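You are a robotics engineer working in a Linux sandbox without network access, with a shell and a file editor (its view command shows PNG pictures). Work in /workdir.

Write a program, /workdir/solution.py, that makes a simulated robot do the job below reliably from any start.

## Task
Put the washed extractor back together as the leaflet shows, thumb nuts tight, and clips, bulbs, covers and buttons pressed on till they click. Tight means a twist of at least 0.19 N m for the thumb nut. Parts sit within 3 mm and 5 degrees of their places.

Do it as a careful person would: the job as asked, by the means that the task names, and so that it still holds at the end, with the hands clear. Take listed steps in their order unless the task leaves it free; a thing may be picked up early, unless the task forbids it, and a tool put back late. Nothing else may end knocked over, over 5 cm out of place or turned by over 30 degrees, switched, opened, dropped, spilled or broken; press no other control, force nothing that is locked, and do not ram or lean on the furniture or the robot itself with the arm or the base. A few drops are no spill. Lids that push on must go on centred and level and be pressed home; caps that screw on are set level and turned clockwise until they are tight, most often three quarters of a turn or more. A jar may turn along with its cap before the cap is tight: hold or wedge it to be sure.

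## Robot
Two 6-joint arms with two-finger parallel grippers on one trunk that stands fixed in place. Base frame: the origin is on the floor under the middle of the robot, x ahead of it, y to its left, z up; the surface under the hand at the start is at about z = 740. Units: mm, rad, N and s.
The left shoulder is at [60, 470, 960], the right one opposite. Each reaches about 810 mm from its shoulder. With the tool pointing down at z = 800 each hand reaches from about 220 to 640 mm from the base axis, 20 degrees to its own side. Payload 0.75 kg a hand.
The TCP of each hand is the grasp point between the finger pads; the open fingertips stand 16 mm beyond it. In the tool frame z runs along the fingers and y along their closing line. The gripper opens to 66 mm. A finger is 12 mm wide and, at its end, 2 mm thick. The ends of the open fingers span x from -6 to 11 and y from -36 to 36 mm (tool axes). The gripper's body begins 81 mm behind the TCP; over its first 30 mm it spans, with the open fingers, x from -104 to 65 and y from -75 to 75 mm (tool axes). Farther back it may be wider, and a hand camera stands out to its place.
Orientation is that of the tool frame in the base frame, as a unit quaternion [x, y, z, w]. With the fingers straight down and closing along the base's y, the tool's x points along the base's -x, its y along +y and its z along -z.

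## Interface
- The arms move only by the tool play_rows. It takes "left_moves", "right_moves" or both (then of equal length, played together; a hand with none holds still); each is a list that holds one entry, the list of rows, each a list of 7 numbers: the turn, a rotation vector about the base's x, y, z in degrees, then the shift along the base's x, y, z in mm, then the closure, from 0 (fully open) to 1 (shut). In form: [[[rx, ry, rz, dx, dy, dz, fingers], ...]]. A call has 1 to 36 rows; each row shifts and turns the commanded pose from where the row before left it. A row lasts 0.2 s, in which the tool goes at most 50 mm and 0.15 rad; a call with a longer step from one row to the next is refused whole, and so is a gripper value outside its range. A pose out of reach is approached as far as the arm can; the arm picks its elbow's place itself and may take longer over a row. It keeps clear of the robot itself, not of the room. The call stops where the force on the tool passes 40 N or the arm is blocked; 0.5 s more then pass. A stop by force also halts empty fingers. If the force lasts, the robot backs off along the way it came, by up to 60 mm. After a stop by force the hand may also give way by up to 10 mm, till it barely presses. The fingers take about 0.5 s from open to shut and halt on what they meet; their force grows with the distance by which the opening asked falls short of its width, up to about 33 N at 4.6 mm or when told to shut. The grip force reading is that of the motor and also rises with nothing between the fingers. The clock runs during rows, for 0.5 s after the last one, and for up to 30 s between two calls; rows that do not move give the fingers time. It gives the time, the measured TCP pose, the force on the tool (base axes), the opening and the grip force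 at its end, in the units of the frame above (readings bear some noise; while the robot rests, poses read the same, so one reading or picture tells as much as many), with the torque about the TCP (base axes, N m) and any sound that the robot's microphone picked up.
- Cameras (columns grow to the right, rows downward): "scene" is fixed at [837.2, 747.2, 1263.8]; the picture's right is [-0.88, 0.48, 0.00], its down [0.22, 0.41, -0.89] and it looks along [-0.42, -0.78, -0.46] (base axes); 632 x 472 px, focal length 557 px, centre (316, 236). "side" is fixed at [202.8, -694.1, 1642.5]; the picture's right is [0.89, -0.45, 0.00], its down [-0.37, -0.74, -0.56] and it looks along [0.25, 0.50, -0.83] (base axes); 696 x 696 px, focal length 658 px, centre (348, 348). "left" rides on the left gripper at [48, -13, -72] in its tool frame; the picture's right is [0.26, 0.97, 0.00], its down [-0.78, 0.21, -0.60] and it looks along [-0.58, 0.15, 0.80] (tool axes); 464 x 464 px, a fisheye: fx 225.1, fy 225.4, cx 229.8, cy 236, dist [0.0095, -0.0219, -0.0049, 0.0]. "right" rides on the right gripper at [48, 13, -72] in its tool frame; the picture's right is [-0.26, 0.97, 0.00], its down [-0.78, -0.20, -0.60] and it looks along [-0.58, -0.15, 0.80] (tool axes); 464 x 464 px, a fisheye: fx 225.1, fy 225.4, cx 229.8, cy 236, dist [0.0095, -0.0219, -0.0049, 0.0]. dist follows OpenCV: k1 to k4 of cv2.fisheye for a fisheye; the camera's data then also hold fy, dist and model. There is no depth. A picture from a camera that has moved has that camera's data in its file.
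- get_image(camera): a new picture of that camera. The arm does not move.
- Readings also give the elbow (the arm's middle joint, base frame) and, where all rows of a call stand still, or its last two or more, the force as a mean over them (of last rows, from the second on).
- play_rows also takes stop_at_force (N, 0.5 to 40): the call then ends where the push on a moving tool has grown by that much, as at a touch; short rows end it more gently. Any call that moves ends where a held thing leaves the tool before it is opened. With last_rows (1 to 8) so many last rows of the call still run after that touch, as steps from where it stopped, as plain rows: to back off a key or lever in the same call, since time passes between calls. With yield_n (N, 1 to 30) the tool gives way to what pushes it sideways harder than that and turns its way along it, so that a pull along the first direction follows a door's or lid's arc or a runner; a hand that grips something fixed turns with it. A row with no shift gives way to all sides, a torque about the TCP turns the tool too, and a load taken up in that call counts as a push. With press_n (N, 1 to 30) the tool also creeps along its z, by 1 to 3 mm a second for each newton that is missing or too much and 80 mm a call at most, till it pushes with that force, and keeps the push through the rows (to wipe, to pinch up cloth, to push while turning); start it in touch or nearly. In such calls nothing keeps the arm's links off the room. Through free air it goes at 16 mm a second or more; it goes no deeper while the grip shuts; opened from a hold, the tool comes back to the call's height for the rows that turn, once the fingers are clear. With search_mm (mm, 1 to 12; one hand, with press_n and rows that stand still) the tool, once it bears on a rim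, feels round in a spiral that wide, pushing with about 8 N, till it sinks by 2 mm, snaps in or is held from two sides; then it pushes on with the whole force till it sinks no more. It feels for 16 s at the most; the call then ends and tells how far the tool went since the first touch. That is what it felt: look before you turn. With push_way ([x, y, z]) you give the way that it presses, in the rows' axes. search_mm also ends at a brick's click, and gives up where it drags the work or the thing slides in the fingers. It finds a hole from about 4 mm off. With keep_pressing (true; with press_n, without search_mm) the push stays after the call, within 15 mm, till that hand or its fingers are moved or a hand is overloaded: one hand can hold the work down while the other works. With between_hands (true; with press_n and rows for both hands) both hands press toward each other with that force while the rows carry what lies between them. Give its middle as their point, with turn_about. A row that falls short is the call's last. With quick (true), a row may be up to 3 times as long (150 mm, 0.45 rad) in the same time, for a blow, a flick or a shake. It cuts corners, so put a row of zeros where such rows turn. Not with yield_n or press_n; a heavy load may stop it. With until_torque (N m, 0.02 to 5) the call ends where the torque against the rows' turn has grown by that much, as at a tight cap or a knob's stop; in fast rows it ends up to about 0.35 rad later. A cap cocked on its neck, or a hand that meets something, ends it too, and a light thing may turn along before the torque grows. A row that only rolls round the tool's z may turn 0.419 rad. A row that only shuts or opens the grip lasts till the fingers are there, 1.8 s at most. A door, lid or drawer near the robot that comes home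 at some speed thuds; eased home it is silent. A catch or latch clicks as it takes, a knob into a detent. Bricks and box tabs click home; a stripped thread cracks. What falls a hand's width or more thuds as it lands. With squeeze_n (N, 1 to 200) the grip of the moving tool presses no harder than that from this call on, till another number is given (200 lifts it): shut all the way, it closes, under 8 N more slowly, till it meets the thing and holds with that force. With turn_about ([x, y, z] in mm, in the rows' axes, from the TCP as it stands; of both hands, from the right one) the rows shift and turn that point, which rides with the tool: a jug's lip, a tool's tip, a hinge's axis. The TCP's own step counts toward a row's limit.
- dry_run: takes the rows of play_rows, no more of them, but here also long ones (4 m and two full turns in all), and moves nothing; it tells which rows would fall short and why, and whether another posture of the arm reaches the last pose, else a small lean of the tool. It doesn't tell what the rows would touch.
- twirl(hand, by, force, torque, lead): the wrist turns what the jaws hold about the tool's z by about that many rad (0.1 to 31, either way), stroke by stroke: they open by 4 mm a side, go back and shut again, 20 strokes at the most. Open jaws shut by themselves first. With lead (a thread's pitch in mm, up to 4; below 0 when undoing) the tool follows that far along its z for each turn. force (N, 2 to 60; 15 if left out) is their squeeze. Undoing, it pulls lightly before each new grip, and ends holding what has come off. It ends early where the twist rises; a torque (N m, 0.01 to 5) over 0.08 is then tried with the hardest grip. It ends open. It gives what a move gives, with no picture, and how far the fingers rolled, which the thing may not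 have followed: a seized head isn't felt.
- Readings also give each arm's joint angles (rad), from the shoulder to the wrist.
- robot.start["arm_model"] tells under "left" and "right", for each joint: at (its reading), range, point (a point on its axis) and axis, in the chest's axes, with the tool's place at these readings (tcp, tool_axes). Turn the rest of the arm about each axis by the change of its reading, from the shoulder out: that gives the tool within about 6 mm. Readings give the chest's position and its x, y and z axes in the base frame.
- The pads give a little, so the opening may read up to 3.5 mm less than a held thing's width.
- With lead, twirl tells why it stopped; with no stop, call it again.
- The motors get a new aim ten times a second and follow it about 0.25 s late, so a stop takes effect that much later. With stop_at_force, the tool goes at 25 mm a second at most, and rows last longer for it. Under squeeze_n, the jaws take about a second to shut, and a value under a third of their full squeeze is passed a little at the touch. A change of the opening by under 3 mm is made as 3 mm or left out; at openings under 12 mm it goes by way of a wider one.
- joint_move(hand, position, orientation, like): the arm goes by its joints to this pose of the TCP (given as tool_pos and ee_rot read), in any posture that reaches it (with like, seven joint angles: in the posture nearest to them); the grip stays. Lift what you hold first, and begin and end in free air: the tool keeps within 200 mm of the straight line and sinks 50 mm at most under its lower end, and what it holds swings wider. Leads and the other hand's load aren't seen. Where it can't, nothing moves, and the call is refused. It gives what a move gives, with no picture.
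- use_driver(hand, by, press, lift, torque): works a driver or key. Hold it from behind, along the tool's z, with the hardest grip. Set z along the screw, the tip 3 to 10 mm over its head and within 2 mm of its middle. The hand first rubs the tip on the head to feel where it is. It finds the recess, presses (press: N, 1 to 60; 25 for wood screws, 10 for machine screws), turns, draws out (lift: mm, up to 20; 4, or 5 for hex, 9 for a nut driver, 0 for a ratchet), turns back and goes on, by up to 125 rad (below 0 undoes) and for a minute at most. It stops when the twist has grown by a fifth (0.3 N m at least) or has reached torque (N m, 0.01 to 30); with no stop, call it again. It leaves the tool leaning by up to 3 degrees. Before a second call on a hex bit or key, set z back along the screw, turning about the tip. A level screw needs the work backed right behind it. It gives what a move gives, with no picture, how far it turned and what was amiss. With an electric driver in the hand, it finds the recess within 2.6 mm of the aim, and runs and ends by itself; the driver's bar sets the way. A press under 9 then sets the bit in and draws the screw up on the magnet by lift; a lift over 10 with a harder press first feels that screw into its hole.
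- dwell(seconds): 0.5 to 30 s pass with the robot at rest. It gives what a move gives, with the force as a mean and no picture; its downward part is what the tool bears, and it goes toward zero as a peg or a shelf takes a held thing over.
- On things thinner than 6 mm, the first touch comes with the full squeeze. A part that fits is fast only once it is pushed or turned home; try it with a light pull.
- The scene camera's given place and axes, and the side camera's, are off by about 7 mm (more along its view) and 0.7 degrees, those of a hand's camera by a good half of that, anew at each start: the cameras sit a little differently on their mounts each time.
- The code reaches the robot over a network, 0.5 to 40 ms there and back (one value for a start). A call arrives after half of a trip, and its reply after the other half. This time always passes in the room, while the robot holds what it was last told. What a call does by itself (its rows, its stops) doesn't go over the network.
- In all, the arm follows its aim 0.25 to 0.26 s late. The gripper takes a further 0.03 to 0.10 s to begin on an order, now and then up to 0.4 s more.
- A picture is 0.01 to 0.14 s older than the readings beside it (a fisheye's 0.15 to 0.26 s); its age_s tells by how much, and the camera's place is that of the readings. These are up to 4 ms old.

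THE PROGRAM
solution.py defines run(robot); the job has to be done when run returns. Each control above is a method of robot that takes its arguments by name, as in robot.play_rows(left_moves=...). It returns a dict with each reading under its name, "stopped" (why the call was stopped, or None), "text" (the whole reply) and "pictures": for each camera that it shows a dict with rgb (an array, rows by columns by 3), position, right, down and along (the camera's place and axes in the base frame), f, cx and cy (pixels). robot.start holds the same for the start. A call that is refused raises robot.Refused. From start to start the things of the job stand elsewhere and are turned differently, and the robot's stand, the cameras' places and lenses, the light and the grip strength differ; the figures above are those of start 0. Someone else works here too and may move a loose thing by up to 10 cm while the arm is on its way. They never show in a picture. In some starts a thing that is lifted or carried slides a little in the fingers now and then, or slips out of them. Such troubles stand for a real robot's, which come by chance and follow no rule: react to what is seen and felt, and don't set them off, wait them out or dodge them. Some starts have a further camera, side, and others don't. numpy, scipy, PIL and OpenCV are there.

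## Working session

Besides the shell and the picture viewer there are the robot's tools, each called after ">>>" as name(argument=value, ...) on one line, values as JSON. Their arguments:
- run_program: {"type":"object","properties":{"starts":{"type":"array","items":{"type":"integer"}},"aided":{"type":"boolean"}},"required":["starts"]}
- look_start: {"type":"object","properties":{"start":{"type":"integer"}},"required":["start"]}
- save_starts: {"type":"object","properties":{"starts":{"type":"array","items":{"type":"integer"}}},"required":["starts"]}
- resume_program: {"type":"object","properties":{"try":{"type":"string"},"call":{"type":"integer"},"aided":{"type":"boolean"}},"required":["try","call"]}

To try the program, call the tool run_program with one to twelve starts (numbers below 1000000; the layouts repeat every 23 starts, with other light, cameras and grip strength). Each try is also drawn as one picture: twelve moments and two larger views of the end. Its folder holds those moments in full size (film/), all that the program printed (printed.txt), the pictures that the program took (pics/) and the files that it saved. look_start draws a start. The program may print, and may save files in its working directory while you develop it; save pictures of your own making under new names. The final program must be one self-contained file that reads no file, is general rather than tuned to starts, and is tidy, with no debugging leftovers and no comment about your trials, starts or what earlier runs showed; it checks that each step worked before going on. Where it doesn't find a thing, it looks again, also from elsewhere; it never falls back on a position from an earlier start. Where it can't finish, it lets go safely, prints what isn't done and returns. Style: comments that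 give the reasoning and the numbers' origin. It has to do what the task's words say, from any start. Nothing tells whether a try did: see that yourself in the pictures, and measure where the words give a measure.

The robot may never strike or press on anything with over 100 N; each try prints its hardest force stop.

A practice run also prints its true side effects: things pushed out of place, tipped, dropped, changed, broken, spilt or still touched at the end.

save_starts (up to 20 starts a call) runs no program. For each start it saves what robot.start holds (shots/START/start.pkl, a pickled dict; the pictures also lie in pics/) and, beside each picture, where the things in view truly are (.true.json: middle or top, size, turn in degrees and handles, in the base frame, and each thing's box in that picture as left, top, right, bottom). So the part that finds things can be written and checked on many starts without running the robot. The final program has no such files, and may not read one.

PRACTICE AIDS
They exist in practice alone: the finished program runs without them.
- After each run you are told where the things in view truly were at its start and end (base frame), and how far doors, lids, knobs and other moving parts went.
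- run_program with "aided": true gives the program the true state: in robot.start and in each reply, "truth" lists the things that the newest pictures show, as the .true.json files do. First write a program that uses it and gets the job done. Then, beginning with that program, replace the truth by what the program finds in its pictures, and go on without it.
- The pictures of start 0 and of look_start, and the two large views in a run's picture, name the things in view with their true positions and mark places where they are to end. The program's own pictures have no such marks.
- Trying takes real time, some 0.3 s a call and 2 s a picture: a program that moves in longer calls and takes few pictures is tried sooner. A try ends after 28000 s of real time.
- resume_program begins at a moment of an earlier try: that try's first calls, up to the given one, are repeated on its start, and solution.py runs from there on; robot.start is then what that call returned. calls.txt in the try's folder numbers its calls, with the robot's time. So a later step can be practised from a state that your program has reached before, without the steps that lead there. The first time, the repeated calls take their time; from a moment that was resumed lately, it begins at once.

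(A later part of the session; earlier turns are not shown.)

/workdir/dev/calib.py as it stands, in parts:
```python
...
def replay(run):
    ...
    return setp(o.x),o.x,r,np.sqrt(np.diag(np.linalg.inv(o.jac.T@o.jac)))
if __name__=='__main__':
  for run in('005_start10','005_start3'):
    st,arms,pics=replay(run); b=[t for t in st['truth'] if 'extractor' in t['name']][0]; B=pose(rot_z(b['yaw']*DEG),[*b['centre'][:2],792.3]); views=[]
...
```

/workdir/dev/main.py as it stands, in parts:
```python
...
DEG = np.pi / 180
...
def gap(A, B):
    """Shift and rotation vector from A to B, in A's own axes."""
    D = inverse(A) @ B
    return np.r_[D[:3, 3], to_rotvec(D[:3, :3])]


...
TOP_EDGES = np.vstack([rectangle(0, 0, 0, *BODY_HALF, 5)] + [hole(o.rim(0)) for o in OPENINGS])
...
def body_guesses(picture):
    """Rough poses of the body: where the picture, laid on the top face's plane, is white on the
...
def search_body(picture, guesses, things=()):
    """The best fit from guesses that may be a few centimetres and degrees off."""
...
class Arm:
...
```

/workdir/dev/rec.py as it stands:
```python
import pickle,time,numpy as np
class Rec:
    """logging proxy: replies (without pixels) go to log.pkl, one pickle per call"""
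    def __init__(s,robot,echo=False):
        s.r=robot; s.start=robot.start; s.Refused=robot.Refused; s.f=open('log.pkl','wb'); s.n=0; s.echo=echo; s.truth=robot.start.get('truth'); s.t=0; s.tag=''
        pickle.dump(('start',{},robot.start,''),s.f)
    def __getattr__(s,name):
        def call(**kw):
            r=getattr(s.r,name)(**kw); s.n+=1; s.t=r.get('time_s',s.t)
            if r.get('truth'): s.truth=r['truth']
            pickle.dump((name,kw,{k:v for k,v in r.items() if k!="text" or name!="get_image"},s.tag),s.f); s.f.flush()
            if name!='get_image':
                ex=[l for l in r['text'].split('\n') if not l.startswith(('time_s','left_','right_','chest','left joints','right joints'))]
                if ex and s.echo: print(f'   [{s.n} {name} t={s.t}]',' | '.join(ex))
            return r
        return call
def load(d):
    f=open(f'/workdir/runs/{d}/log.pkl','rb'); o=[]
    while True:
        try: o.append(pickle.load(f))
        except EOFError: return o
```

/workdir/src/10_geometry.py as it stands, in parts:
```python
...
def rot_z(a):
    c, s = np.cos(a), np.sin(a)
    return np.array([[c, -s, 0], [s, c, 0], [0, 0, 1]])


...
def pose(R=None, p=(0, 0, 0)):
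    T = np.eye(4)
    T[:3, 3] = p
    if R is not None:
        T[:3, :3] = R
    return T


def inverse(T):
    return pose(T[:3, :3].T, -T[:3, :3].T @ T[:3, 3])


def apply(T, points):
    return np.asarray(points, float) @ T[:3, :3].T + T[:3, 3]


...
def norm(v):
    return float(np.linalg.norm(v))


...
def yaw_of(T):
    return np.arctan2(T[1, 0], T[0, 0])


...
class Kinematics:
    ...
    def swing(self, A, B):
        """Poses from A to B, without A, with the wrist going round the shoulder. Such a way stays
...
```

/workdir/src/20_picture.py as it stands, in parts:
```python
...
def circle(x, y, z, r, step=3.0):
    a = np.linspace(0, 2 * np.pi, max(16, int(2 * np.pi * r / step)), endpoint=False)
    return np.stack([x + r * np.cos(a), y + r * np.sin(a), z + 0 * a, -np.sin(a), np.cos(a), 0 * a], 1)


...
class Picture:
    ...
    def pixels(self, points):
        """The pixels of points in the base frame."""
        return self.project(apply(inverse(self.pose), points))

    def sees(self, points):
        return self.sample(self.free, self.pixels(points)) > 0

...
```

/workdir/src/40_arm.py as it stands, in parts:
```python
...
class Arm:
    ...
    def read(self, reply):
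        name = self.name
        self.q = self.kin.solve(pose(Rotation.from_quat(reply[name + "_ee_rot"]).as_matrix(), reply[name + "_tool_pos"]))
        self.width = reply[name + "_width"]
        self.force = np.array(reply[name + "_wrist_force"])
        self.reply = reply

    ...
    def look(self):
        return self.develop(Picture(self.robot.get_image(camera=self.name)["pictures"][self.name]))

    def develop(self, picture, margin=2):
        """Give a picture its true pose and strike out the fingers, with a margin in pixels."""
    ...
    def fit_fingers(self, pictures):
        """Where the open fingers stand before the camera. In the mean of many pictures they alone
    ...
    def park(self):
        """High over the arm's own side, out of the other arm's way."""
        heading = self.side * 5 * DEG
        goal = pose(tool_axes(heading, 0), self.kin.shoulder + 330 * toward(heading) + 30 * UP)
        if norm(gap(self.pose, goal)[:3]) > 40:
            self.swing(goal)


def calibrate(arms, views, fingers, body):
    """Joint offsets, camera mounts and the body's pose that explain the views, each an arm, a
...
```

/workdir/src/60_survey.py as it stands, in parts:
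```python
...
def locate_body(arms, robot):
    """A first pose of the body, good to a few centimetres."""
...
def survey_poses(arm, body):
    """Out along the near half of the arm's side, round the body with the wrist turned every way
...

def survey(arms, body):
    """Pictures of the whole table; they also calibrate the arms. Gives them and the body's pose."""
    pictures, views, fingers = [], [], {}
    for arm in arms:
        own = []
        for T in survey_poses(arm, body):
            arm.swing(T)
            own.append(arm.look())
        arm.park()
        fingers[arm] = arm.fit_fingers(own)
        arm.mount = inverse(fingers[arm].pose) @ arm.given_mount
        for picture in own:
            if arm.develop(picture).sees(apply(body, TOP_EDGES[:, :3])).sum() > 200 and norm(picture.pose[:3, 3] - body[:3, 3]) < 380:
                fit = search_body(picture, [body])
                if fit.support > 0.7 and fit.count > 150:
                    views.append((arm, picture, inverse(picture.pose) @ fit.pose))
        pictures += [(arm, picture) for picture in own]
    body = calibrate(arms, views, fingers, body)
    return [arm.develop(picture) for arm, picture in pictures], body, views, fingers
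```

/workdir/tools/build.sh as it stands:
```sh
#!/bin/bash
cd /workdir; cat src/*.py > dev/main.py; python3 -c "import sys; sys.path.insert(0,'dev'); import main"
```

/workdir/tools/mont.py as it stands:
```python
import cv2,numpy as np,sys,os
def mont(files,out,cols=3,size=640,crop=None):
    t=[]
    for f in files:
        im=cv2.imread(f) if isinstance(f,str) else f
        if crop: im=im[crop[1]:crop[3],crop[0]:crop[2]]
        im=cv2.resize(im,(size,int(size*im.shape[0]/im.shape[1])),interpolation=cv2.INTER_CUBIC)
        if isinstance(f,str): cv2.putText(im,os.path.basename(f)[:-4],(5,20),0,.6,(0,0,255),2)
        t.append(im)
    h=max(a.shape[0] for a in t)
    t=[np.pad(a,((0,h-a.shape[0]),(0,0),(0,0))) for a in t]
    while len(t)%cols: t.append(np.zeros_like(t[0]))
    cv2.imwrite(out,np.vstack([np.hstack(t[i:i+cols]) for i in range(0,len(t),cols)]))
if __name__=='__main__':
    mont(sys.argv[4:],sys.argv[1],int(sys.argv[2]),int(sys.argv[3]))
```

>>> run_program(starts=[0,1,2,3,4,5,6,7,8,9,10,11], aided=true)

```text
start 0: the program ran to its end; ended at 69 s after 56 calls; force stops 0; side effects: none; picture: runs/007_start0/film.png
truly, at the start (base frame, mm): countertop extractor middle [480.0, -145.0, 773.0], turned -91.0 degrees; fan impeller middle [352.0, 250.0, 758.0], turned -90.0 degrees; fan guard middle [387.0, -522.0, 754.0], turned -90.0 degrees; charcoal filter middle [570.0, 250.0, 755.0], turned -90.0 degrees; grease filter middle [570.0, 135.0, 755.0], turned -90.0 degrees; charcoal filter middle [570.0, -410.0, 755.0], turned -90.0 degrees; grease filter middle [570.0, -525.0, 755.0], turned -90.0 degrees; grease cup middle [462.0, 260.0, 760.0], turned -90.0 degrees; thumb nut middle [470.0, 160.0, 751.0], turned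 -90.0 degrees; thumb nut middle [470.0, -435.0, 751.0], turned -90.0 degrees; thumb nut middle [390.0, -427.0, 751.0], turned -140.0 degrees; filter clip middle [378.0, 376.0, 749.0], turned 174.0 degrees; plug-in bulb middle [516.0, 370.0, 748.0], turned 169.0 degrees; lamp cover middle [349.0, 96.0, 761.0], turned 105.0 degrees; filter clip middle [268.0, -407.0, 749.0], turned 112.0 degrees; plug-in bulb middle [286.0, -337.0, 748.0], turned -28.0 degrees
truly, at the end (base frame, mm): countertop extractor middle [480.0, -145.0, 773.0], turned -91.0 degrees; fan impeller middle [352.0, 250.0, 758.0], turned -90.0 degrees; fan guard middle [387.0, -522.0, 754.0], turned -90.0 degrees; charcoal filter middle [570.0, 250.0, 755.0], turned -90.0 degrees; grease filter middle [570.0, 135.0, 755.0], turned -90.0 degrees; charcoal filter middle [570.0, -410.0, 755.0], turned -90.0 degrees; grease filter middle [570.0, -525.0, 755.0], turned -90.0 degrees; grease cup middle [462.0, 260.0, 760.0], turned -90.0 degrees; thumb nut middle [470.0, 160.0, 751.0], turned -90.0 degrees; thumb nut middle [470.0, -435.0, 751.0], turned -90.0 degrees; thumb nut middle [390.0, -427.0, 751.0], turned -140.0 degrees; filter clip middle [378.0, 376.0, 749.0], turned 174.0 degrees; plug-in bulb middle [516.0, 370.0, 748.0], turned 169.0 degrees; lamp cover middle [349.0, 96.0, 761.0], turned 105.0 degrees; filter clip middle [268.0, -407.0, 749.0], turned 112.0 degrees; plug-in bulb middle [286.0, -337.0, 748.0], turned -28.0 degrees
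16 [6, 10] [ 485.4 -143.5  793.2] -90.8 [1.  0.6 0.9 1.5 1.2 1.6] [1.0, 1.0] 68.9

start 1: the program ran to its end; ended at 70 s after 56 calls; force stops 0; side effects: none; picture: runs/007_start1/film.png
truly, at the start (base frame, mm): countertop extractor middle [459.0, 13.0, 773.0], turned -92.0 degrees; fan impeller middle [352.0, 400.0, 758.0], turned -90.0 degrees; fan guard middle [427.0, -401.0, 754.0], turned -92.0 degrees; charcoal filter middle [570.0, 400.0, 755.0], turned -90.0 degrees; grease filter middle [570.0, 285.0, 755.0], turned -90.0 degrees; charcoal filter middle [614.0, -295.0, 755.0], turned -92.0 degrees; grease filter middle [610.0, -409.0, 755.0], turned -92.0 degrees; grease cup middle [462.0, 410.0, 760.0], turned -90.0 degrees; thumb nut middle [470.0, 310.0, 751.0], turned -90.0 degrees; thumb nut middle [519.0, -294.0, 751.0], turned 46.0 degrees; thumb nut middle [298.0, -274.0, 747.0], turned -90.0 degrees; filter clip middle [470.0, 252.0, 753.0], turned -90.0 degrees; plug-in bulb middle [630.0, 176.0, 748.0], turned -142.0 degrees; lamp cover middle [401.0, 529.0, 757.0], turned 113.0 degrees; filter clip middle [297.0, -79.0, 749.0], turned -24.0 degrees; plug-in bulb middle [300.0, 115.0, 748.0], turned -45.0 degrees
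truly, at the end (base frame, mm): countertop extractor middle [459.0, 13.0, 773.0], turned -92.0 degrees; fan impeller middle [352.0, 400.0, 758.0], turned -90.0 degrees; fan guard middle [427.0, -401.0, 754.0], turned -92.0 degrees; charcoal filter middle [570.0, 400.0, 755.0], turned -90.0 degrees; grease filter middle [570.0, 285.0, 755.0], turned -90.0 degrees; charcoal filter middle [614.0, -295.0, 755.0], turned -92.0 degrees; grease filter middle [610.0, -409.0, 755.0], turned -92.0 degrees; grease cup middle [462.0, 410.0, 760.0], turned -90.0 degrees; thumb nut middle [470.0, 310.0, 751.0], turned -90.0 degrees; thumb nut middle [519.0, -294.0, 751.0], turned 46.0 degrees; thumb nut middle [298.0, -274.0, 747.0], turned -90.0 degrees; filter clip middle [470.0, 252.0, 753.0], turned -90.0 degrees; plug-in bulb middle [630.0, 176.0, 748.0], turned -142.0 degrees; lamp cover middle [401.0, 529.0, 757.0], turned 113.0 degrees; filter clip middle [297.0, -79.0, 749.0], turned -24.0 degrees; plug-in bulb middle [300.0, 115.0, 748.0], turned -45.0 degrees
15 [8, 7] [457.1  13.6 792.8] -92.0 [0.5 0.6 0.5 1.  1.6 1.5] [1.0, 1.0] 70.0

start 2: the program ran to its end; ended at 68 s after 56 calls; force stops 0; side effects: none; picture: runs/007_start2/film.png
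truly, at the start (base frame, mm): countertop extractor middle [518.0, -52.0, 773.0], turned -91.0 degrees; fan impeller middle [402.0, 350.0, 758.0], turned -90.0 degrees; fan guard middle [437.0, -422.0, 754.0], turned -90.0 degrees; charcoal filter middle [620.0, 350.0, 755.0], turned -90.0 degrees; grease filter middle [620.0, 235.0, 755.0], turned -90.0 degrees; charcoal filter middle [620.0, -310.0, 755.0], turned -90.0 degrees; grease filter middle [620.0, -425.0, 755.0], turned -90.0 degrees; grease cup middle [553.0, 444.0, 756.0], turned 39.0 degrees; thumb nut middle [474.0, 247.0, 751.0], turned 27.0 degrees; thumb nut middle [478.0, -321.0, 751.0], turned 103.0 degrees; thumb nut middle [320.0, -165.0, 747.0], turned 65.0 degrees; filter clip middle [349.0, 60.0, 749.0], turned 111.0 degrees; plug-in bulb middle [494.0, 193.0, 752.0], turned -155.0 degrees; lamp cover middle [387.0, 202.0, 761.0], turned -90.0 degrees; filter clip middle [503.0, -571.0, 749.0], turned 155.0 degrees; plug-in bulb middle [321.0, -22.0, 748.0], turned 12.0 degrees
truly, at the end (base frame, mm): countertop extractor middle [518.0, -52.0, 773.0], turned -91.0 degrees; fan impeller middle [402.0, 350.0, 758.0], turned -90.0 degrees; fan guard middle [437.0, -422.0, 754.0], turned -90.0 degrees; charcoal filter middle [620.0, 350.0, 755.0], turned -90.0 degrees; grease filter middle [620.0, 235.0, 755.0], turned -90.0 degrees; charcoal filter middle [620.0, -310.0, 755.0], turned -90.0 degrees; grease filter middle [620.0, -425.0, 755.0], turned -90.0 degrees; grease cup middle [553.0, 444.0, 756.0], turned 39.0 degrees; thumb nut middle [474.0, 247.0, 751.0], turned 27.0 degrees; thumb nut middle [478.0, -321.0, 751.0], turned 103.0 degrees; thumb nut middle [320.0, -165.0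, 747.0], turned 65.0 degrees; filter clip middle [349.0, 60.0, 749.0], turned 111.0 degrees; plug-in bulb middle [494.0, 193.0, 752.0], turned -155.0 degrees; lamp cover middle [387.0, 202.0, 761.0], turned -90.0 degrees; filter clip middle [503.0, -571.0, 749.0], turned 155.0 degrees; plug-in bulb middle [321.0, -22.0, 748.0], turned 12.0 degrees
17 [8, 9] [517.5 -52.1 791.2] -91.2 [0.7 0.6 0.7 1.6 1.6 1.8] [1.0, 1.0] 68.2

start 3: the program ran to its end; ended at 70 s after 56 calls; force stops 0; side effects: none; picture: runs/007_start3/film.png
truly, at the start (base frame, mm): countertop extractor middle [465.0, -79.0, 773.0], turned -90.0 degrees; fan impeller middle [352.0, 300.0, 758.0], turned -90.0 degrees; fan guard middle [387.0, -457.0, 754.0], turned -90.0 degrees; charcoal filter middle [570.0, 300.0, 755.0], turned -90.0 degrees; grease filter middle [570.0, 185.0, 755.0], turned -90.0 degrees; charcoal filter middle [569.0, -344.0, 755.0], turned -90.0 degrees; grease filter middle [570.0, -459.0, 755.0], turned -90.0 degrees; grease cup middle [462.0, 310.0, 760.0], turned -90.0 degrees; thumb nut middle [470.0, 210.0, 751.0], turned -90.0 degrees; thumb nut middle [470.0, -369.0, 751.0], turned -90.0 degrees; thumb nut middle [314.0, -375.0, 751.0], turned -90.0 degrees; filter clip middle [470.0, 152.0, 753.0], turned -90.0 degrees; plug-in bulb middle [680.0, 366.0, 748.0], turned 22.0 degrees; lamp cover middle [474.0, 404.0, 757.0], turned 99.0 degrees; filter clip middle [294.0, -182.0, 749.0], turned 146.0 degrees; plug-in bulb middle [263.0, -395.0, 748.0], turned 96.0 degrees
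truly, at the end (base frame, mm): countertop extractor middle [465.0, -79.0, 773.0], turned -90.0 degrees; fan impeller middle [352.0, 300.0, 758.0], turned -90.0 degrees; fan guard middle [387.0, -457.0, 754.0], turned -90.0 degrees; charcoal filter middle [570.0, 300.0, 755.0], turned -90.0 degrees; grease filter middle [570.0, 185.0, 755.0], turned -90.0 degrees; charcoal filter middle [569.0, -344.0, 755.0], turned -90.0 degrees; grease filter middle [570.0, -459.0, 755.0], turned -90.0 degrees; grease cup middle [462.0, 310.0, 760.0], turned -90.0 degrees; thumb nut middle [470.0, 210.0, 751.0], turned -90.0 degrees; thumb nut middle [470.0, -369.0, 751.0], turned -90.0 degrees; thumb nut middle [314.0, -375.0, 751.0], turned -90.0 degrees; filter clip middle [470.0, 152.0, 753.0], turned -90.0 degrees; plug-in bulb middle [680.0, 366.0, 748.0], turned 22.0 degrees; lamp cover middle [474.0, 404.0, 757.0], turned 99.0 degrees; filter clip middle [294.0, -182.0, 749.0], turned 146.0 degrees; plug-in bulb middle [263.0, -395.0, 748.0], turned 96.0 degrees
16 [7, 9] [467.5 -76.4 791.5] -89.5 [0.4 0.7 0.6 1.5 1.5 1.7] [1.0, 1.0] 69.9

start 4: the program ran to its end; ended at 69 s after 56 calls; force stops 0; side effects: none; picture: runs/007_start4/film.png
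truly, at the start (base frame, mm): countertop extractor middle [462.0, 10.0, 773.0], turned -90.0 degrees; fan impeller middle [352.0, 400.0, 758.0], turned -90.0 degrees; fan guard middle [380.0, -366.0, 754.0], turned -92.0 degrees; charcoal filter middle [557.0, 382.0, 755.0], turned 92.0 degrees; grease filter middle [570.0, 285.0, 755.0], turned -90.0 degrees; charcoal filter middle [567.0, -260.0, 755.0], turned -92.0 degrees; grease filter middle [563.0, -375.0, 755.0], turned -92.0 degrees; grease cup middle [704.0, 429.0, 756.0], turned 22.0 degrees; thumb nut middle [469.0, 340.0, 751.0], turned 159.0 degrees; thumb nut middle [466.0, -282.0, 751.0], turned -92.0 degrees; thumb nut middle [269.0, -152.0, 747.0], turned -17.0 degrees; filter clip middle [470.0, 252.0, 753.0], turned -90.0 degrees; plug-in bulb middle [296.0, -29.0, 748.0], turned -160.0 degrees; lamp cover middle [337.0, 252.0, 761.0], turned -90.0 degrees; filter clip middle [294.0, -85.0, 749.0], turned -91.0 degrees; plug-in bulb middle [610.0, 36.0, 748.0], turned 161.0 degrees
truly, at the end (base frame, mm): countertop extractor middle [462.0, 10.0, 773.0], turned -90.0 degrees; fan impeller middle [352.0, 400.0, 758.0], turned -90.0 degrees; fan guard middle [380.0, -366.0, 754.0], turned -92.0 degrees; charcoal filter middle [557.0, 382.0, 755.0], turned 92.0 degrees; grease filter middle [570.0, 285.0, 755.0], turned -90.0 degrees; charcoal filter middle [567.0, -260.0, 755.0], turned -92.0 degrees; grease filter middle [563.0, -375.0, 755.0], turned -92.0 degrees; grease cup middle [704.0, 429.0, 756.0], turned 22.0 degrees; thumb nut middle [469.0, 340.0, 751.0], turned 159.0 degrees; thumb nut middle [466.0, -282.0, 751.0], turned -92.0 degrees; thumb nut middle [269.0, -152.0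, 747.0], turned -17.0 degrees; filter clip middle [470.0, 252.0, 753.0], turned -90.0 degrees; plug-in bulb middle [296.0, -29.0, 748.0], turned -160.0 degrees; lamp cover middle [337.0, 252.0, 761.0], turned -90.0 degrees; filter clip middle [294.0, -85.0, 749.0], turned -91.0 degrees; plug-in bulb middle [610.0, 36.0, 748.0], turned 161.0 degrees
16 [8, 8] [463.9   7.8 792.2] -90.1 [0.6 0.6 0.8 1.5 1.3 1.3] [1.0, 1.0] 69.0

start 5: the program ran to its end; ended at 69 s after 56 calls; force stops 0; side effects: none; picture: runs/007_start5/film.png
truly, at the start (base frame, mm): countertop extractor middle [462.0, -90.0, 773.0], turned -90.0 degrees; fan impeller middle [360.0, 294.0, 758.0], turned -91.0 degrees; fan guard middle [432.0, -505.0, 754.0], turned -97.0 degrees; charcoal filter middle [578.0, 290.0, 755.0], turned -91.0 degrees; grease filter middle [575.0, 175.0, 755.0], turned -91.0 degrees; charcoal filter middle [597.0, -401.0, 755.0], turned -110.0 degrees; grease filter middle [613.0, -530.0, 755.0], turned -97.0 degrees; grease cup middle [382.0, 421.0, 756.0], turned 174.0 degrees; thumb nut middle [476.0, 202.0, 751.0], turned -91.0 degrees; thumb nut middle [498.0, -425.0, 751.0], turned -28.0 degrees; thumb nut middle [393.0, -390.0, 751.0], turned -170.0 degrees; filter clip middle [302.0, -19.0, 749.0], turned 92.0 degrees; plug-in bulb middle [303.0, -85.0, 748.0], turned 60.0 degrees; lamp cover middle [458.0, 137.0, 761.0], turned -152.0 degrees; filter clip middle [636.0, -178.0, 749.0], turned -89.0 degrees; plug-in bulb middle [309.0, -191.0, 748.0], turned 15.0 degrees
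truly, at the end (base frame, mm): countertop extractor middle [462.0, -90.0, 773.0], turned -90.0 degrees; fan impeller middle [360.0, 294.0, 758.0], turned -91.0 degrees; fan guard middle [432.0, -505.0, 754.0], turned -97.0 degrees; charcoal filter middle [578.0, 290.0, 755.0], turned -91.0 degrees; grease filter middle [575.0, 175.0, 755.0], turned -91.0 degrees; charcoal filter middle [597.0, -401.0, 755.0], turned -110.0 degrees; grease filter middle [613.0, -530.0, 755.0], turned -97.0 degrees; grease cup middle [382.0, 421.0, 756.0], turned 174.0 degrees; thumb nut middle [476.0, 202.0, 751.0], turned -91.0 degrees; thumb nut middle [498.0, -425.0, 751.0], turned -28.0 degrees; thumb nut middle [393.0, -390.0, 751.0], turned -170.0 degrees; filter clip middle [302.0, -19.0, 749.0], turned 92.0 degrees; plug-in bulb middle [303.0, -85.0, 748.0], turned 60.0 degrees; lamp cover middle [458.0, 137.0, 761.0], turned -152.0 degrees; filter clip middle [636.0, -178.0, 749.0], turned -89.0 degrees; plug-in bulb middle [309.0, -191.0, 748.0], turned 15.0 degrees
16 [7, 9] [464.2 -88.6 793.7] -90.1 [0.8 0.7 1.  2.7 1.3 1.5] [1.0, 1.0] 68.8

start 6: the program ran to its end; ended at 69 s after 56 calls; force stops 0; side effects: none; picture: runs/007_start6/film.png
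truly, at the start (base frame, mm): countertop extractor middle [462.0, 10.0, 773.0], turned -90.0 degrees; fan impeller middle [352.0, 400.0, 758.0], turned -90.0 degrees; fan guard middle [413.0, -397.0, 754.0], turned -93.0 degrees; charcoal filter middle [570.0, 400.0, 755.0], turned -90.0 degrees; grease filter middle [570.0, 285.0, 755.0], turned -90.0 degrees; charcoal filter middle [601.0, -294.0, 755.0], turned -93.0 degrees; grease filter middle [595.0, -409.0, 755.0], turned -93.0 degrees; grease cup middle [539.0, 550.0, 756.0], turned 84.0 degrees; thumb nut middle [467.0, 372.0, 751.0], turned 132.0 degrees; thumb nut middle [500.0, -314.0, 751.0], turned -93.0 degrees; thumb nut middle [297.0, -109.0, 747.0], turned 60.0 degrees; filter clip middle [417.0, 504.0, 749.0], turned -21.0 degrees; plug-in bulb middle [757.0, 367.0, 748.0], turned -56.0 degrees; lamp cover middle [444.0, 432.0, 761.0], turned 78.0 degrees; filter clip middle [278.0, -387.0, 749.0], turned 78.0 degrees; plug-in bulb middle [618.0, -75.0, 748.0], turned -48.0 degrees
truly, at the end (base frame, mm): countertop extractor middle [462.0, 10.0, 773.0], turned -90.0 degrees; fan impeller middle [352.0, 400.0, 758.0], turned -90.0 degrees; fan guard middle [413.0, -397.0, 754.0], turned -93.0 degrees; charcoal filter middle [570.0, 400.0, 755.0], turned -90.0 degrees; grease filter middle [570.0, 285.0, 755.0], turned -90.0 degrees; charcoal filter middle [601.0, -294.0, 755.0], turned -93.0 degrees; grease filter middle [595.0, -409.0, 755.0], turned -93.0 degrees; grease cup middle [539.0, 550.0, 756.0], turned 84.0 degrees; thumb nut middle [467.0, 372.0, 751.0], turned 132.0 degrees; thumb nut middle [500.0, -314.0, 751.0], turned -93.0 degrees; thumb nut middle [297.0, -109.0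, 747.0], turned 60.0 degrees; filter clip middle [417.0, 504.0, 749.0], turned -21.0 degrees; plug-in bulb middle [757.0, 367.0, 748.0], turned -56.0 degrees; lamp cover middle [444.0, 432.0, 761.0], turned 78.0 degrees; filter clip middle [278.0, -387.0, 749.0], turned 78.0 degrees; plug-in bulb middle [618.0, -75.0, 748.0], turned -48.0 degrees
7 [7, 0] [451.   -3.3 794.3] -91.0 [ 3.8  9.8  7.4 21.1  8.4  6.4] [1.0, 1.0] 69.5

start 7: the program ran to its end; ended at 71 s after 56 calls; force stops 0; side effects: none; picture: runs/007_start7/film.png
truly, at the start (base frame, mm): countertop extractor middle [505.0, -196.0, 773.0], turned -90.0 degrees; fan impeller middle [352.0, 200.0, 758.0], turned -90.0 degrees; fan guard middle [371.0, -557.0, 754.0], turned -2.0 degrees; charcoal filter middle [570.0, 200.0, 755.0], turned -90.0 degrees; grease filter middle [570.0, 85.0, 755.0], turned -90.0 degrees; charcoal filter middle [570.0, -460.0, 755.0], turned -90.0 degrees; grease filter middle [570.0, -575.0, 755.0], turned -90.0 degrees; grease cup middle [523.0, 323.0, 756.0], turned 35.0 degrees; thumb nut middle [462.0, 137.0, 751.0], turned 105.0 degrees; thumb nut middle [322.0, -430.0, 751.0], turned -80.0 degrees; filter clip middle [309.0, -81.0, 749.0], turned -163.0 degrees; plug-in bulb middle [724.0, 275.0, 748.0], turned -10.0 degrees; lamp cover middle [378.0, 53.0, 761.0], turned 155.0 degrees; filter clip middle [295.0, -250.0, 749.0], turned -1.0 degrees; lamp cover middle [318.0, -313.0, 757.0], turned -98.0 degrees; yellow button cap middle [415.0, 110.0, 753.0], turned -90.0 degrees
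truly, at the end (base frame, mm): countertop extractor middle [505.0, -196.0, 773.0], turned -90.0 degrees; fan impeller middle [352.0, 200.0, 758.0], turned -90.0 degrees; fan guard middle [371.0, -557.0, 754.0], turned -2.0 degrees; charcoal filter middle [570.0, 200.0, 755.0], turned -90.0 degrees; grease filter middle [570.0, 85.0, 755.0], turned -90.0 degrees; charcoal filter middle [570.0, -460.0, 755.0], turned -90.0 degrees; grease filter middle [570.0, -575.0, 755.0], turned -90.0 degrees; grease cup middle [523.0, 323.0, 756.0], turned 35.0 degrees; thumb nut middle [462.0, 137.0, 751.0], turned 105.0 degrees; thumb nut middle [470.0, -485.0, 751.0], turned -90.0 degrees; thumb nut middle [322.0, -430.0, 751.0], turned -80.0 degrees; filter clip middle [309.0, -81.0, 749.0], turned -163.0 degrees; plug-in bulb middle [724.0, 275.0, 748.0], turned -10.0 degrees; lamp cover middle [378.0, 53.0, 761.0], turned 155.0 degrees; filter clip middle [295.0, -250.0, 749.0], turned -1.0 degrees; plug-in bulb middle [564.0, -673.0, 748.0], turned 88.0 degrees
15 [5, 10] [ 501.7 -195.1  793.2] -90.4 [0.8 0.5 0.5 1.3 1.5 0.9] [1.0, 1.0] 70.5

start 8: the program ran to its end; ended at 69 s after 56 calls; force stops 0; side effects: none; picture: runs/007_start8/film.png
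truly, at the start (base frame, mm): countertop extractor middle [455.0, -64.0, 773.0], turned 6.0 degrees; fan impeller middle [440.0, 350.0, 758.0], turned -14.0 degrees; fan guard middle [387.0, -422.0, 754.0], turned -90.0 degrees; charcoal filter middle [570.0, 350.0, 755.0], turned -90.0 degrees; grease filter middle [570.0, 235.0, 755.0], turned -90.0 degrees; charcoal filter middle [570.0, -310.0, 755.0], turned -90.0 degrees; grease filter middle [570.0, -425.0, 755.0], turned -90.0 degrees; grease cup middle [519.0, 465.0, 756.0], turned -159.0 degrees; thumb nut middle [480.0, 232.0, 751.0], turned -16.0 degrees; thumb nut middle [470.0, -335.0, 751.0], turned -90.0 degrees; thumb nut middle [314.0, -340.0, 751.0], turned -90.0 degrees; filter clip middle [344.0, 123.0, 749.0], turned -162.0 degrees; plug-in bulb middle [307.0, 471.0, 748.0], turned -142.0 degrees; lamp cover middle [424.0, 114.0, 757.0], turned -79.0 degrees; filter clip middle [580.0, -530.0, 749.0], turned -73.0 degrees; plug-in bulb middle [262.0, -244.0, 748.0], turned 89.0 degrees
truly, at the end (base frame, mm): countertop extractor middle [455.0, -64.0, 773.0], turned 6.0 degrees; fan impeller middle [440.0, 350.0, 758.0], turned -14.0 degrees; fan guard middle [387.0, -422.0, 754.0], turned -90.0 degrees; charcoal filter middle [570.0, 350.0, 755.0], turned -90.0 degrees; grease filter middle [570.0, 235.0, 755.0], turned -90.0 degrees; charcoal filter middle [570.0, -310.0, 755.0], turned -90.0 degrees; grease filter middle [570.0, -425.0, 755.0], turned -90.0 degrees; grease cup middle [519.0, 465.0, 756.0], turned -159.0 degrees; thumb nut middle [480.0, 232.0, 751.0], turned -16.0 degrees; thumb nut middle [470.0, -335.0, 751.0], turned -90.0 degrees; thumb nut middle [314.0,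 -340.0, 751.0], turned -90.0 degrees; filter clip middle [344.0, 123.0, 749.0], turned -162.0 degrees; plug-in bulb middle [307.0, 471.0, 748.0], turned -142.0 degrees; lamp cover middle [424.0, 114.0, 757.0], turned -79.0 degrees; filter clip middle [580.0, -530.0, 749.0], turned -73.0 degrees; plug-in bulb middle [262.0, -244.0, 748.0], turned 89.0 degrees
16 [7, 9] [458.  -64.9 792.4] 5.6 [0.7 0.7 0.6 1.7 1.9 1.3] [1.0, 1.0] 68.9

start 9: the program ran to its end; ended at 69 s after 56 calls; force stops 0; side effects: none; picture: runs/007_start9/film.png
truly, at the start (base frame, mm): countertop extractor middle [533.0, -148.0, 773.0], turned -89.0 degrees; fan impeller middle [402.0, 250.0, 758.0], turned -90.0 degrees; fan guard middle [437.0, -522.0, 754.0], turned -90.0 degrees; charcoal filter middle [620.0, 250.0, 755.0], turned -90.0 degrees; grease filter middle [620.0, 135.0, 755.0], turned -90.0 degrees; charcoal filter middle [620.0, -410.0, 755.0], turned -90.0 degrees; grease filter middle [620.0, -525.0, 755.0], turned -90.0 degrees; grease cup middle [605.0, 392.0, 756.0], turned -103.0 degrees; thumb nut middle [503.0, 197.0, 751.0], turned 168.0 degrees; thumb nut middle [469.0, -427.0, 751.0], turned -81.0 degrees; thumb nut middle [585.0, -630.0, 747.0], turned 178.0 degrees; filter clip middle [329.0, 36.0, 749.0], turned 121.0 degrees; plug-in bulb middle [340.0, 347.0, 748.0], turned -109.0 degrees; lamp cover middle [368.0, -75.0, 757.0], turned -67.0 degrees; filter clip middle [318.0, -447.0, 749.0], turned -154.0 degrees; plug-in bulb middle [317.0, -526.0, 748.0], turned -42.0 degrees
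truly, at the end (base frame, mm): countertop extractor middle [533.0, -148.0, 773.0], turned -89.0 degrees; fan impeller middle [402.0, 250.0, 758.0], turned -90.0 degrees; fan guard middle [437.0, -522.0, 754.0], turned -90.0 degrees; charcoal filter middle [620.0, 250.0, 755.0], turned -90.0 degrees; grease filter middle [620.0, 135.0, 755.0], turned -90.0 degrees; charcoal filter middle [620.0, -410.0, 755.0], turned -90.0 degrees; grease filter middle [620.0, -525.0, 755.0], turned -90.0 degrees; grease cup middle [605.0, 392.0, 756.0], turned -103.0 degrees; thumb nut middle [503.0, 197.0, 751.0], turned 168.0 degrees; thumb nut middle [469.0, -427.0, 751.0], turned -81.0 degrees; thumb nut middle [585.0, -630.0, 747.0], turned 178.0 degrees; filter clip middle [329.0, 36.0, 749.0], turned 121.0 degrees; plug-in bulb middle [340.0, 347.0, 748.0], turned -109.0 degrees; lamp cover middle [368.0, -75.0, 757.0], turned -67.0 degrees; filter clip middle [318.0, -447.0, 749.0], turned -154.0 degrees; plug-in bulb middle [317.0, -526.0, 748.0], turned -42.0 degrees
14 [6, 8] [ 540.7 -145.5  791.5] -88.6 [0.7 0.5 0.6 1.3 1.5 1.5] [1.0, 1.0] 69.2

start 10: the program ran to its end; ended at 69 s after 56 calls; force stops 0; side effects: none; picture: runs/007_start10/film.png
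truly, at the start (base frame, mm): countertop extractor middle [519.0, -36.0, 773.0], turned -90.0 degrees; fan impeller middle [402.0, 350.0, 758.0], turned -90.0 degrees; fan guard middle [438.0, -450.0, 754.0], turned -89.0 degrees; charcoal filter middle [620.0, 350.0, 755.0], turned -90.0 degrees; grease filter middle [620.0, 235.0, 755.0], turned -90.0 degrees; charcoal filter middle [618.0, -334.0, 755.0], turned -89.0 degrees; grease filter middle [621.0, -449.0, 755.0], turned -89.0 degrees; grease cup middle [512.0, 360.0, 760.0], turned -90.0 degrees; thumb nut middle [520.0, 260.0, 751.0], turned -90.0 degrees; thumb nut middle [456.0, -355.0, 751.0], turned 100.0 degrees; thumb nut middle [405.0, -324.0, 751.0], turned -32.0 degrees; filter clip middle [520.0, 202.0, 753.0], turned -90.0 degrees; plug-in bulb middle [426.0, 229.0, 752.0], turned -70.0 degrees; lamp cover middle [548.0, 496.0, 757.0], turned -73.0 degrees; filter clip middle [518.0, -308.0, 753.0], turned -89.0 degrees; plug-in bulb middle [362.0, -326.0, 752.0], turned 125.0 degrees
truly, at the end (base frame, mm): countertop extractor middle [519.0, -36.0, 773.0], turned -90.0 degrees; fan impeller middle [402.0, 350.0, 758.0], turned -90.0 degrees; fan guard middle [438.0, -450.0, 754.0], turned -89.0 degrees; charcoal filter middle [620.0, 350.0, 755.0], turned -90.0 degrees; grease filter middle [620.0, 235.0, 755.0], turned -90.0 degrees; charcoal filter middle [618.0, -334.0, 755.0], turned -89.0 degrees; grease filter middle [621.0, -449.0, 755.0], turned -89.0 degrees; grease cup middle [512.0, 360.0, 760.0], turned -90.0 degrees; thumb nut middle [520.0, 260.0, 751.0], turned -90.0 degrees; thumb nut middle [456.0, -355.0, 751.0], turned 100.0 degrees; thumb nut middle [405.0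, -324.0, 751.0], turned -32.0 degrees; filter clip middle [520.0, 202.0, 753.0], turned -90.0 degrees; plug-in bulb middle [426.0, 229.0, 752.0], turned -70.0 degrees; lamp cover middle [548.0, 496.0, 757.0], turned -73.0 degrees; filter clip middle [518.0, -308.0, 753.0], turned -89.0 degrees; plug-in bulb middle [362.0, -326.0, 752.0], turned 125.0 degrees
17 [8, 9] [517.5 -32.5 792.3] -89.1 [0.5 0.9 0.5 1.2 1.4 0.9] [1.0, 1.0] 68.6

start 11: the program ran to its end; ended at 70 s after 56 calls; force stops 0; side effects: none; picture: runs/007_start11/film.png
truly, at the start (base frame, mm): countertop extractor middle [472.0, 66.0, 773.0], turned -87.0 degrees; fan impeller middle [364.0, 447.0, 758.0], turned 101.0 degrees; fan guard middle [402.0, -327.0, 754.0], turned -89.0 degrees; charcoal filter middle [570.0, 450.0, 755.0], turned -90.0 degrees; grease filter middle [570.0, 335.0, 755.0], turned -90.0 degrees; charcoal filter middle [583.0, -212.0, 755.0], turned -89.0 degrees; grease filter middle [585.0, -327.0, 755.0], turned -89.0 degrees; grease cup middle [478.0, 603.0, 756.0], turned 57.0 degrees; thumb nut middle [470.0, 360.0, 751.0], turned -90.0 degrees; thumb nut middle [458.0, -228.0, 751.0], turned -99.0 degrees; thumb nut middle [267.0, -207.0, 747.0], turned -61.0 degrees; filter clip middle [304.0, 221.0, 749.0], turned -166.0 degrees; plug-in bulb middle [490.0, 455.0, 752.0], turned 137.0 degrees; lamp cover middle [320.0, 345.0, 761.0], turned 27.0 degrees; filter clip middle [305.0, -56.0, 749.0], turned -58.0 degrees; plug-in bulb middle [298.0, 113.0, 748.0], turned 112.0 degrees
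truly, at the end (base frame, mm): countertop extractor middle [472.0, 66.0, 773.0], turned -87.0 degrees; fan impeller middle [364.0, 447.0, 758.0], turned 101.0 degrees; fan guard middle [402.0, -327.0, 754.0], turned -89.0 degrees; charcoal filter middle [570.0, 450.0, 755.0], turned -90.0 degrees; grease filter middle [570.0, 335.0, 755.0], turned -90.0 degrees; charcoal filter middle [583.0, -212.0, 755.0], turned -89.0 degrees; grease filter middle [585.0, -327.0, 755.0], turned -89.0 degrees; grease cup middle [478.0, 603.0, 756.0], turned 57.0 degrees; thumb nut middle [470.0, 360.0, 751.0], turned -90.0 degrees; thumb nut middle [458.0, -228.0, 751.0], turned -99.0 degrees; thumb nut middle [267.0, -207.0, 747.0], turned -61.0 degrees; filter clip middle [304.0, 221.0, 749.0], turned -166.0 degrees; plug-in bulb middle [490.0, 455.0, 752.0], turned 137.0 degrees; lamp cover middle [320.0, 345.0, 761.0], turned 27.0 degrees; filter clip middle [305.0, -56.0, 749.0], turned -58.0 degrees; plug-in bulb middle [298.0, 113.0, 748.0], turned 112.0 degrees
16 [9, 7] [470.3  65.9 792.6] -86.9 [0.6 0.6 0.8 1.9 1.7 1.1] [1.0, 1.0] 69.7
```

```bash
cd /workdir
cat >> dev/rec.py <<'E'
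class Replay:
    """gives the logged replies in order, whatever is asked"""
    def __init__(s,run):
        s.L=load(run); s.start=s.L[0][2]; s.i=0; s.Refused=RuntimeError; s.tag=''
    def __getattr__(s,name):
        def call(**kw):
            s.i+=1
            while s.L[s.i][0]!=name: s.i+=1
            return s.L[s.i][2]
        return call
    def things(s):
        out={}
        for n,kw,r,t in s.L[:s.i+1]:
            for t in r.get('truth') or []: out[(t['name'],tuple(t['centre']))]=t
        return list(out.values())
E
python3 - <<'E'
s=open('/workdir/src/60_survey.py').read()
a=s.index("def survey(arms")
s=s[:a]+'''def body_views(pictures, body, rough):
    """The body's pose in the camera for each picture that shows much of it from near by."""
    views = []
    for arm, picture in pictures:
        if arm.develop(picture).sees(apply(body, TOP_EDGES[:, :3])).sum() < 200 or norm(gap(picture.pose, body)[:3]) > 400:
            continue
        guesses = [body]
        if rough:
            guesses += [T for T in body_guesses(picture) if norm(gap(T, body) * [1, 1, 1, 300, 300, 300]) < 150]
        fit = search_body(picture, guesses)
        if fit.support > 0.75 and fit.count > 150:
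            views.append((arm, picture, inverse(picture.pose) @ fit.pose))
    return views


def survey(arms, body):
    """Pictures of the whole table; they also calibrate the arms. Gives them and the body's pose."""
    pictures, fingers = [], {}
    for arm in arms:
        own = []
        for T in survey_poses(arm, body):
            arm.swing(T)
            own.append(arm.look())
        arm.park()
        fingers[arm] = arm.fit_fingers(own)
        arm.mount = inverse(fingers[arm].pose) @ arm.given_mount
        pictures += [(arm, picture) for picture in own]
    for rough in (True, False):
        views = body_views(pictures, body, rough)
        body = calibrate(arms, views, fingers, body)
    return [arm.develop(picture) for arm, picture in pictures], body, views, fingers


'''
open('/workdir/src/60_survey.py','w').write(s)
E
tools/build.sh; cat > dev/resurvey.py <<'E'
import sys; sys.path.insert(0,'/workdir/dev')
from calib import *
from rec import Replay
for run in sys.argv[1:]:
    robot=Replay(run); arms=[Arm(robot,h) for h in('left','right')]; t=time.time()
    b0=locate_body(arms,robot); pics,body,views,fingers=survey(arms,b0)
    r=np.array([gap(inverse(M),inverse(body)@p.pose) for a,p,M in views])
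    print(run,[sum(a is b for b,_,_ in views) for a in arms],body[:3,3],round(yaw_of(body)/DEG,1),np.abs(r).max(0)/[1,1,1,DEG,DEG,DEG],f'{time.time()-t:.0f}s',np.r_[arms[0].offsets,arms[1].offsets].round(3)/DEG//.5/2)
    pickle.dump((body,{a.name:(a.offsets,a.mount) for a in arms}),open(f'/workdir/runs/{run}/cal.pkl','wb'))
E
python3 dev/resurvey.py 007_start{0,1,2,3,4,5,6,7,8,9,10,11}
```

```text
007_start0 [7, 10] [ 485.01 -143.37  793.56] -90.7 [3.13 1.38 2.22 0.33 0.28 0.32] 9s [-2.  -1.   0.5  3.  -1.   1.  -0.5 -1.   0.   1.  -2.5 -3. ]
007_start1 [8, 7] [457.06  13.55 792.82] -92.0 [1.33 1.16 0.85 0.3  0.39 0.33] 8s [ 1.   0.  -0.  -3.  -0.5 -1.5 -0.5 -0.5  0.   0.5  0.5 -0.5]
007_start2 [8, 9] [517.51 -52.06 791.22] -91.2 [1.58 1.38 1.54 0.37 0.4  0.43] 9s [ 1.   0.  -0.5 -3.5 -0.5 -2.5 -1.  -1.   0.5  1.5 -0.5  2. ]
007_start3 [7, 9] [467.53 -76.36 791.57] -89.5 [0.91 1.28 1.28 0.28 0.44 0.3 ] 8s [ 1.   0.5 -1.5 -4.   0.   1.   0.5  0.  -0.5 -1.5 -2.  -1. ]
007_start4 [9, 8] [463.83   7.72 792.06] -90.0 [1.68 1.05 2.14 0.38 0.27 0.27] 8s [-0.5 -0.5 -0.   1.  -1.  -4.   1.   0.  -0.5 -3.5  0.  -4.5]
007_start5 [7, 9] [464.18 -88.58 793.69] -90.1 [1.95 1.48 2.54 0.67 0.37 0.29] 8s [-0.5 -0.5  0.  -0.5 -0.5 -1.5 -0.5 -0.5 -0.5  1.  -0.5  1. ]
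007_start6 [9, 8] [468.07   9.39 792.47] -89.6 [1.29 1.22 1.45 0.4  0.25 0.22] 9s [-2.5 -0.5  0.   5.5 -1.  -3.  -0.5 -0.5  0.   0.5 -2.5  2. ]
007_start7 [6, 10] [ 501.56 -194.97  793.25] -90.4 [1.7  1.09 1.1  0.32 0.21 0.16] 8s [-1.  -1.   1.   1.5  1.   0.  -0.5 -0.5 -0.5  0.5  1.  -1. ]
007_start8 [7, 9] [458.02 -64.93 792.38] 5.6 [1.61 1.86 1.45 0.42 0.47 0.29] 8s [-0.   0.  -0.5  0.  -1.  -6.  -2.   0.  -0.5  3.   0.  -2.5]
007_start9 [6, 9] [ 540.32 -145.37  791.75] -88.7 [1.93 2.04 1.13 0.2  0.23 0.33] 8s [-1.   0.  -0.5  0.  -1.   1.   0.   0.  -0.5 -0.5 -3.  -3.5]
007_start10 [8, 9] [517.54 -32.55 792.26] -89.1 [1.55 2.02 1.35 0.23 0.46 0.19] 9s [-1.  -0.5  0.   1.   1.   2.   0.  -0.5  0.   0.  -1.  -2. ]
007_start11 [9, 7] [470.34  65.87 792.55] -86.9 [1.12 1.16 1.63 0.5  0.36 0.25] 8s [-1.  -0.5  0.   2.   0.   2.5  0.  -0.5  0.  -0.5 -0.5 -2.5]
```

```bash
cd /workdir; cat > dev/parts_data.py <<'E'
import sys; sys.path.insert(0,'/workdir/dev')
from calib import *
from mont import mont
def calibrated(run):
    st,arms,pics=replay(run); A=list(arms.values()); T=st['truth']
    b=[t for t in T if 'extractor' in t['name']][0]; body=pose(rot_z(b['yaw']*DEG),[*b['centre'][:2],792.3]); fingers={}
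    for a in A:
        fingers[a]=a.fit_fingers([p for p in pics if p.arm is a and p.tag=='cal']); a.mount=inverse(fingers[a].pose)@a.given_mount
    for rough in(True,False):
        body=calibrate(A,body_views([(p.arm,p) for p in pics if p.tag=='cal'],body,rough),fingers,body)
    pics=[p for p in pics if p.tag.startswith('part') and abs(p.q[3])<2]
    for p in pics: p.arm.develop(p); p.name=p.arm.name; del p.arm
    return pics,T,body
def section(p,c,z0,z1,half,res=.125,grid=5):
    C=p.pose[:3,3]; d=np.array(c[:2])-C[:2]; el=np.degrees(np.arctan2(C[2]-c[2]-(z0+z1)/2,norm(d))); d/=norm(d); u=np.array([d[1],-d[0]])
    U,Z=np.meshgrid(np.arange(-half,half,res),np.arange(z1,z0,-res))
    uv=p.pixels(np.stack([c[0]+U*u[0],c[1]+U*u[1],c[2]+Z],-1)).astype(np.float32)
    im=cv2.remap((255*(p.rgb[...,::-1]/255)**.7).astype(np.uint8),uv[...,0],uv[...,1],cv2.INTER_LANCZOS4).copy()
    for z in range(int(np.ceil(z0/grid))*grid,int(z1)+1,grid):
        r=int(round((z1-z)/res)); cv2.putText(im,str(z),(2,r+4),0,.35,(255,0,255))
        for a in range(-int(half//grid)*grid,int(half)+1,grid): cv2.circle(im,(int(round((a+half)/res)),r),1,(255,0,255),-1)
    cv2.putText(im,'el%d'%el,(im.shape[1]-50,14),0,.45,(0,0,255)); return im,el
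if __name__=='__main__':
    pickle.dump([calibrated(r) for r in('005_start10','005_start3')],open('/tmp/parts.pkl','wb'))
E
python3 dev/parts_data.py; cat > /tmp/a.py <<'E'
import sys; sys.path.insert(0,'/workdir/dev')
from parts_data import *
D=pickle.load(open('/tmp/parts.pkl','rb')); ims=[]
for name,half in(('fan impeller',60),('fan guard',60),('charcoal filter',45),('grease filter',45),('grease cup',40),('thumb nut',22),('filter clip',22),('plug-in bulb',22),('lamp cover',32)):
    c=[]
    for pics,T,body in D:
        for t in T:
            if t['name']!=name: continue
            P=np.array([*t['centre'][:2],t['foot_top_z'][0]],float)
            for p in pics:
                d=norm(P-p.pose[:3,3]); el=np.degrees(np.arcsin((p.pose[2,3]-P[2])/d))
                if d<220 and p.sees(P+circle(0,0,10,half*.45)[:,:3]).all(): c.append((d,el,p,P))
    for key in(lambda e:e[0]+3*e[1],lambda e:e[0]+4*abs(e[1]-50)):
        d,el,p,P=min(c,key=key); c=[e for e in c if e[2] is not p]; ims.append(section(p,P,-half*.75,half*1.25,half,half/150,5 if half<50 else 10)[0])
mont(ims,'v/m1.png',6,300)
E
python3 /tmp/a.py
```

```text
(no output)
```

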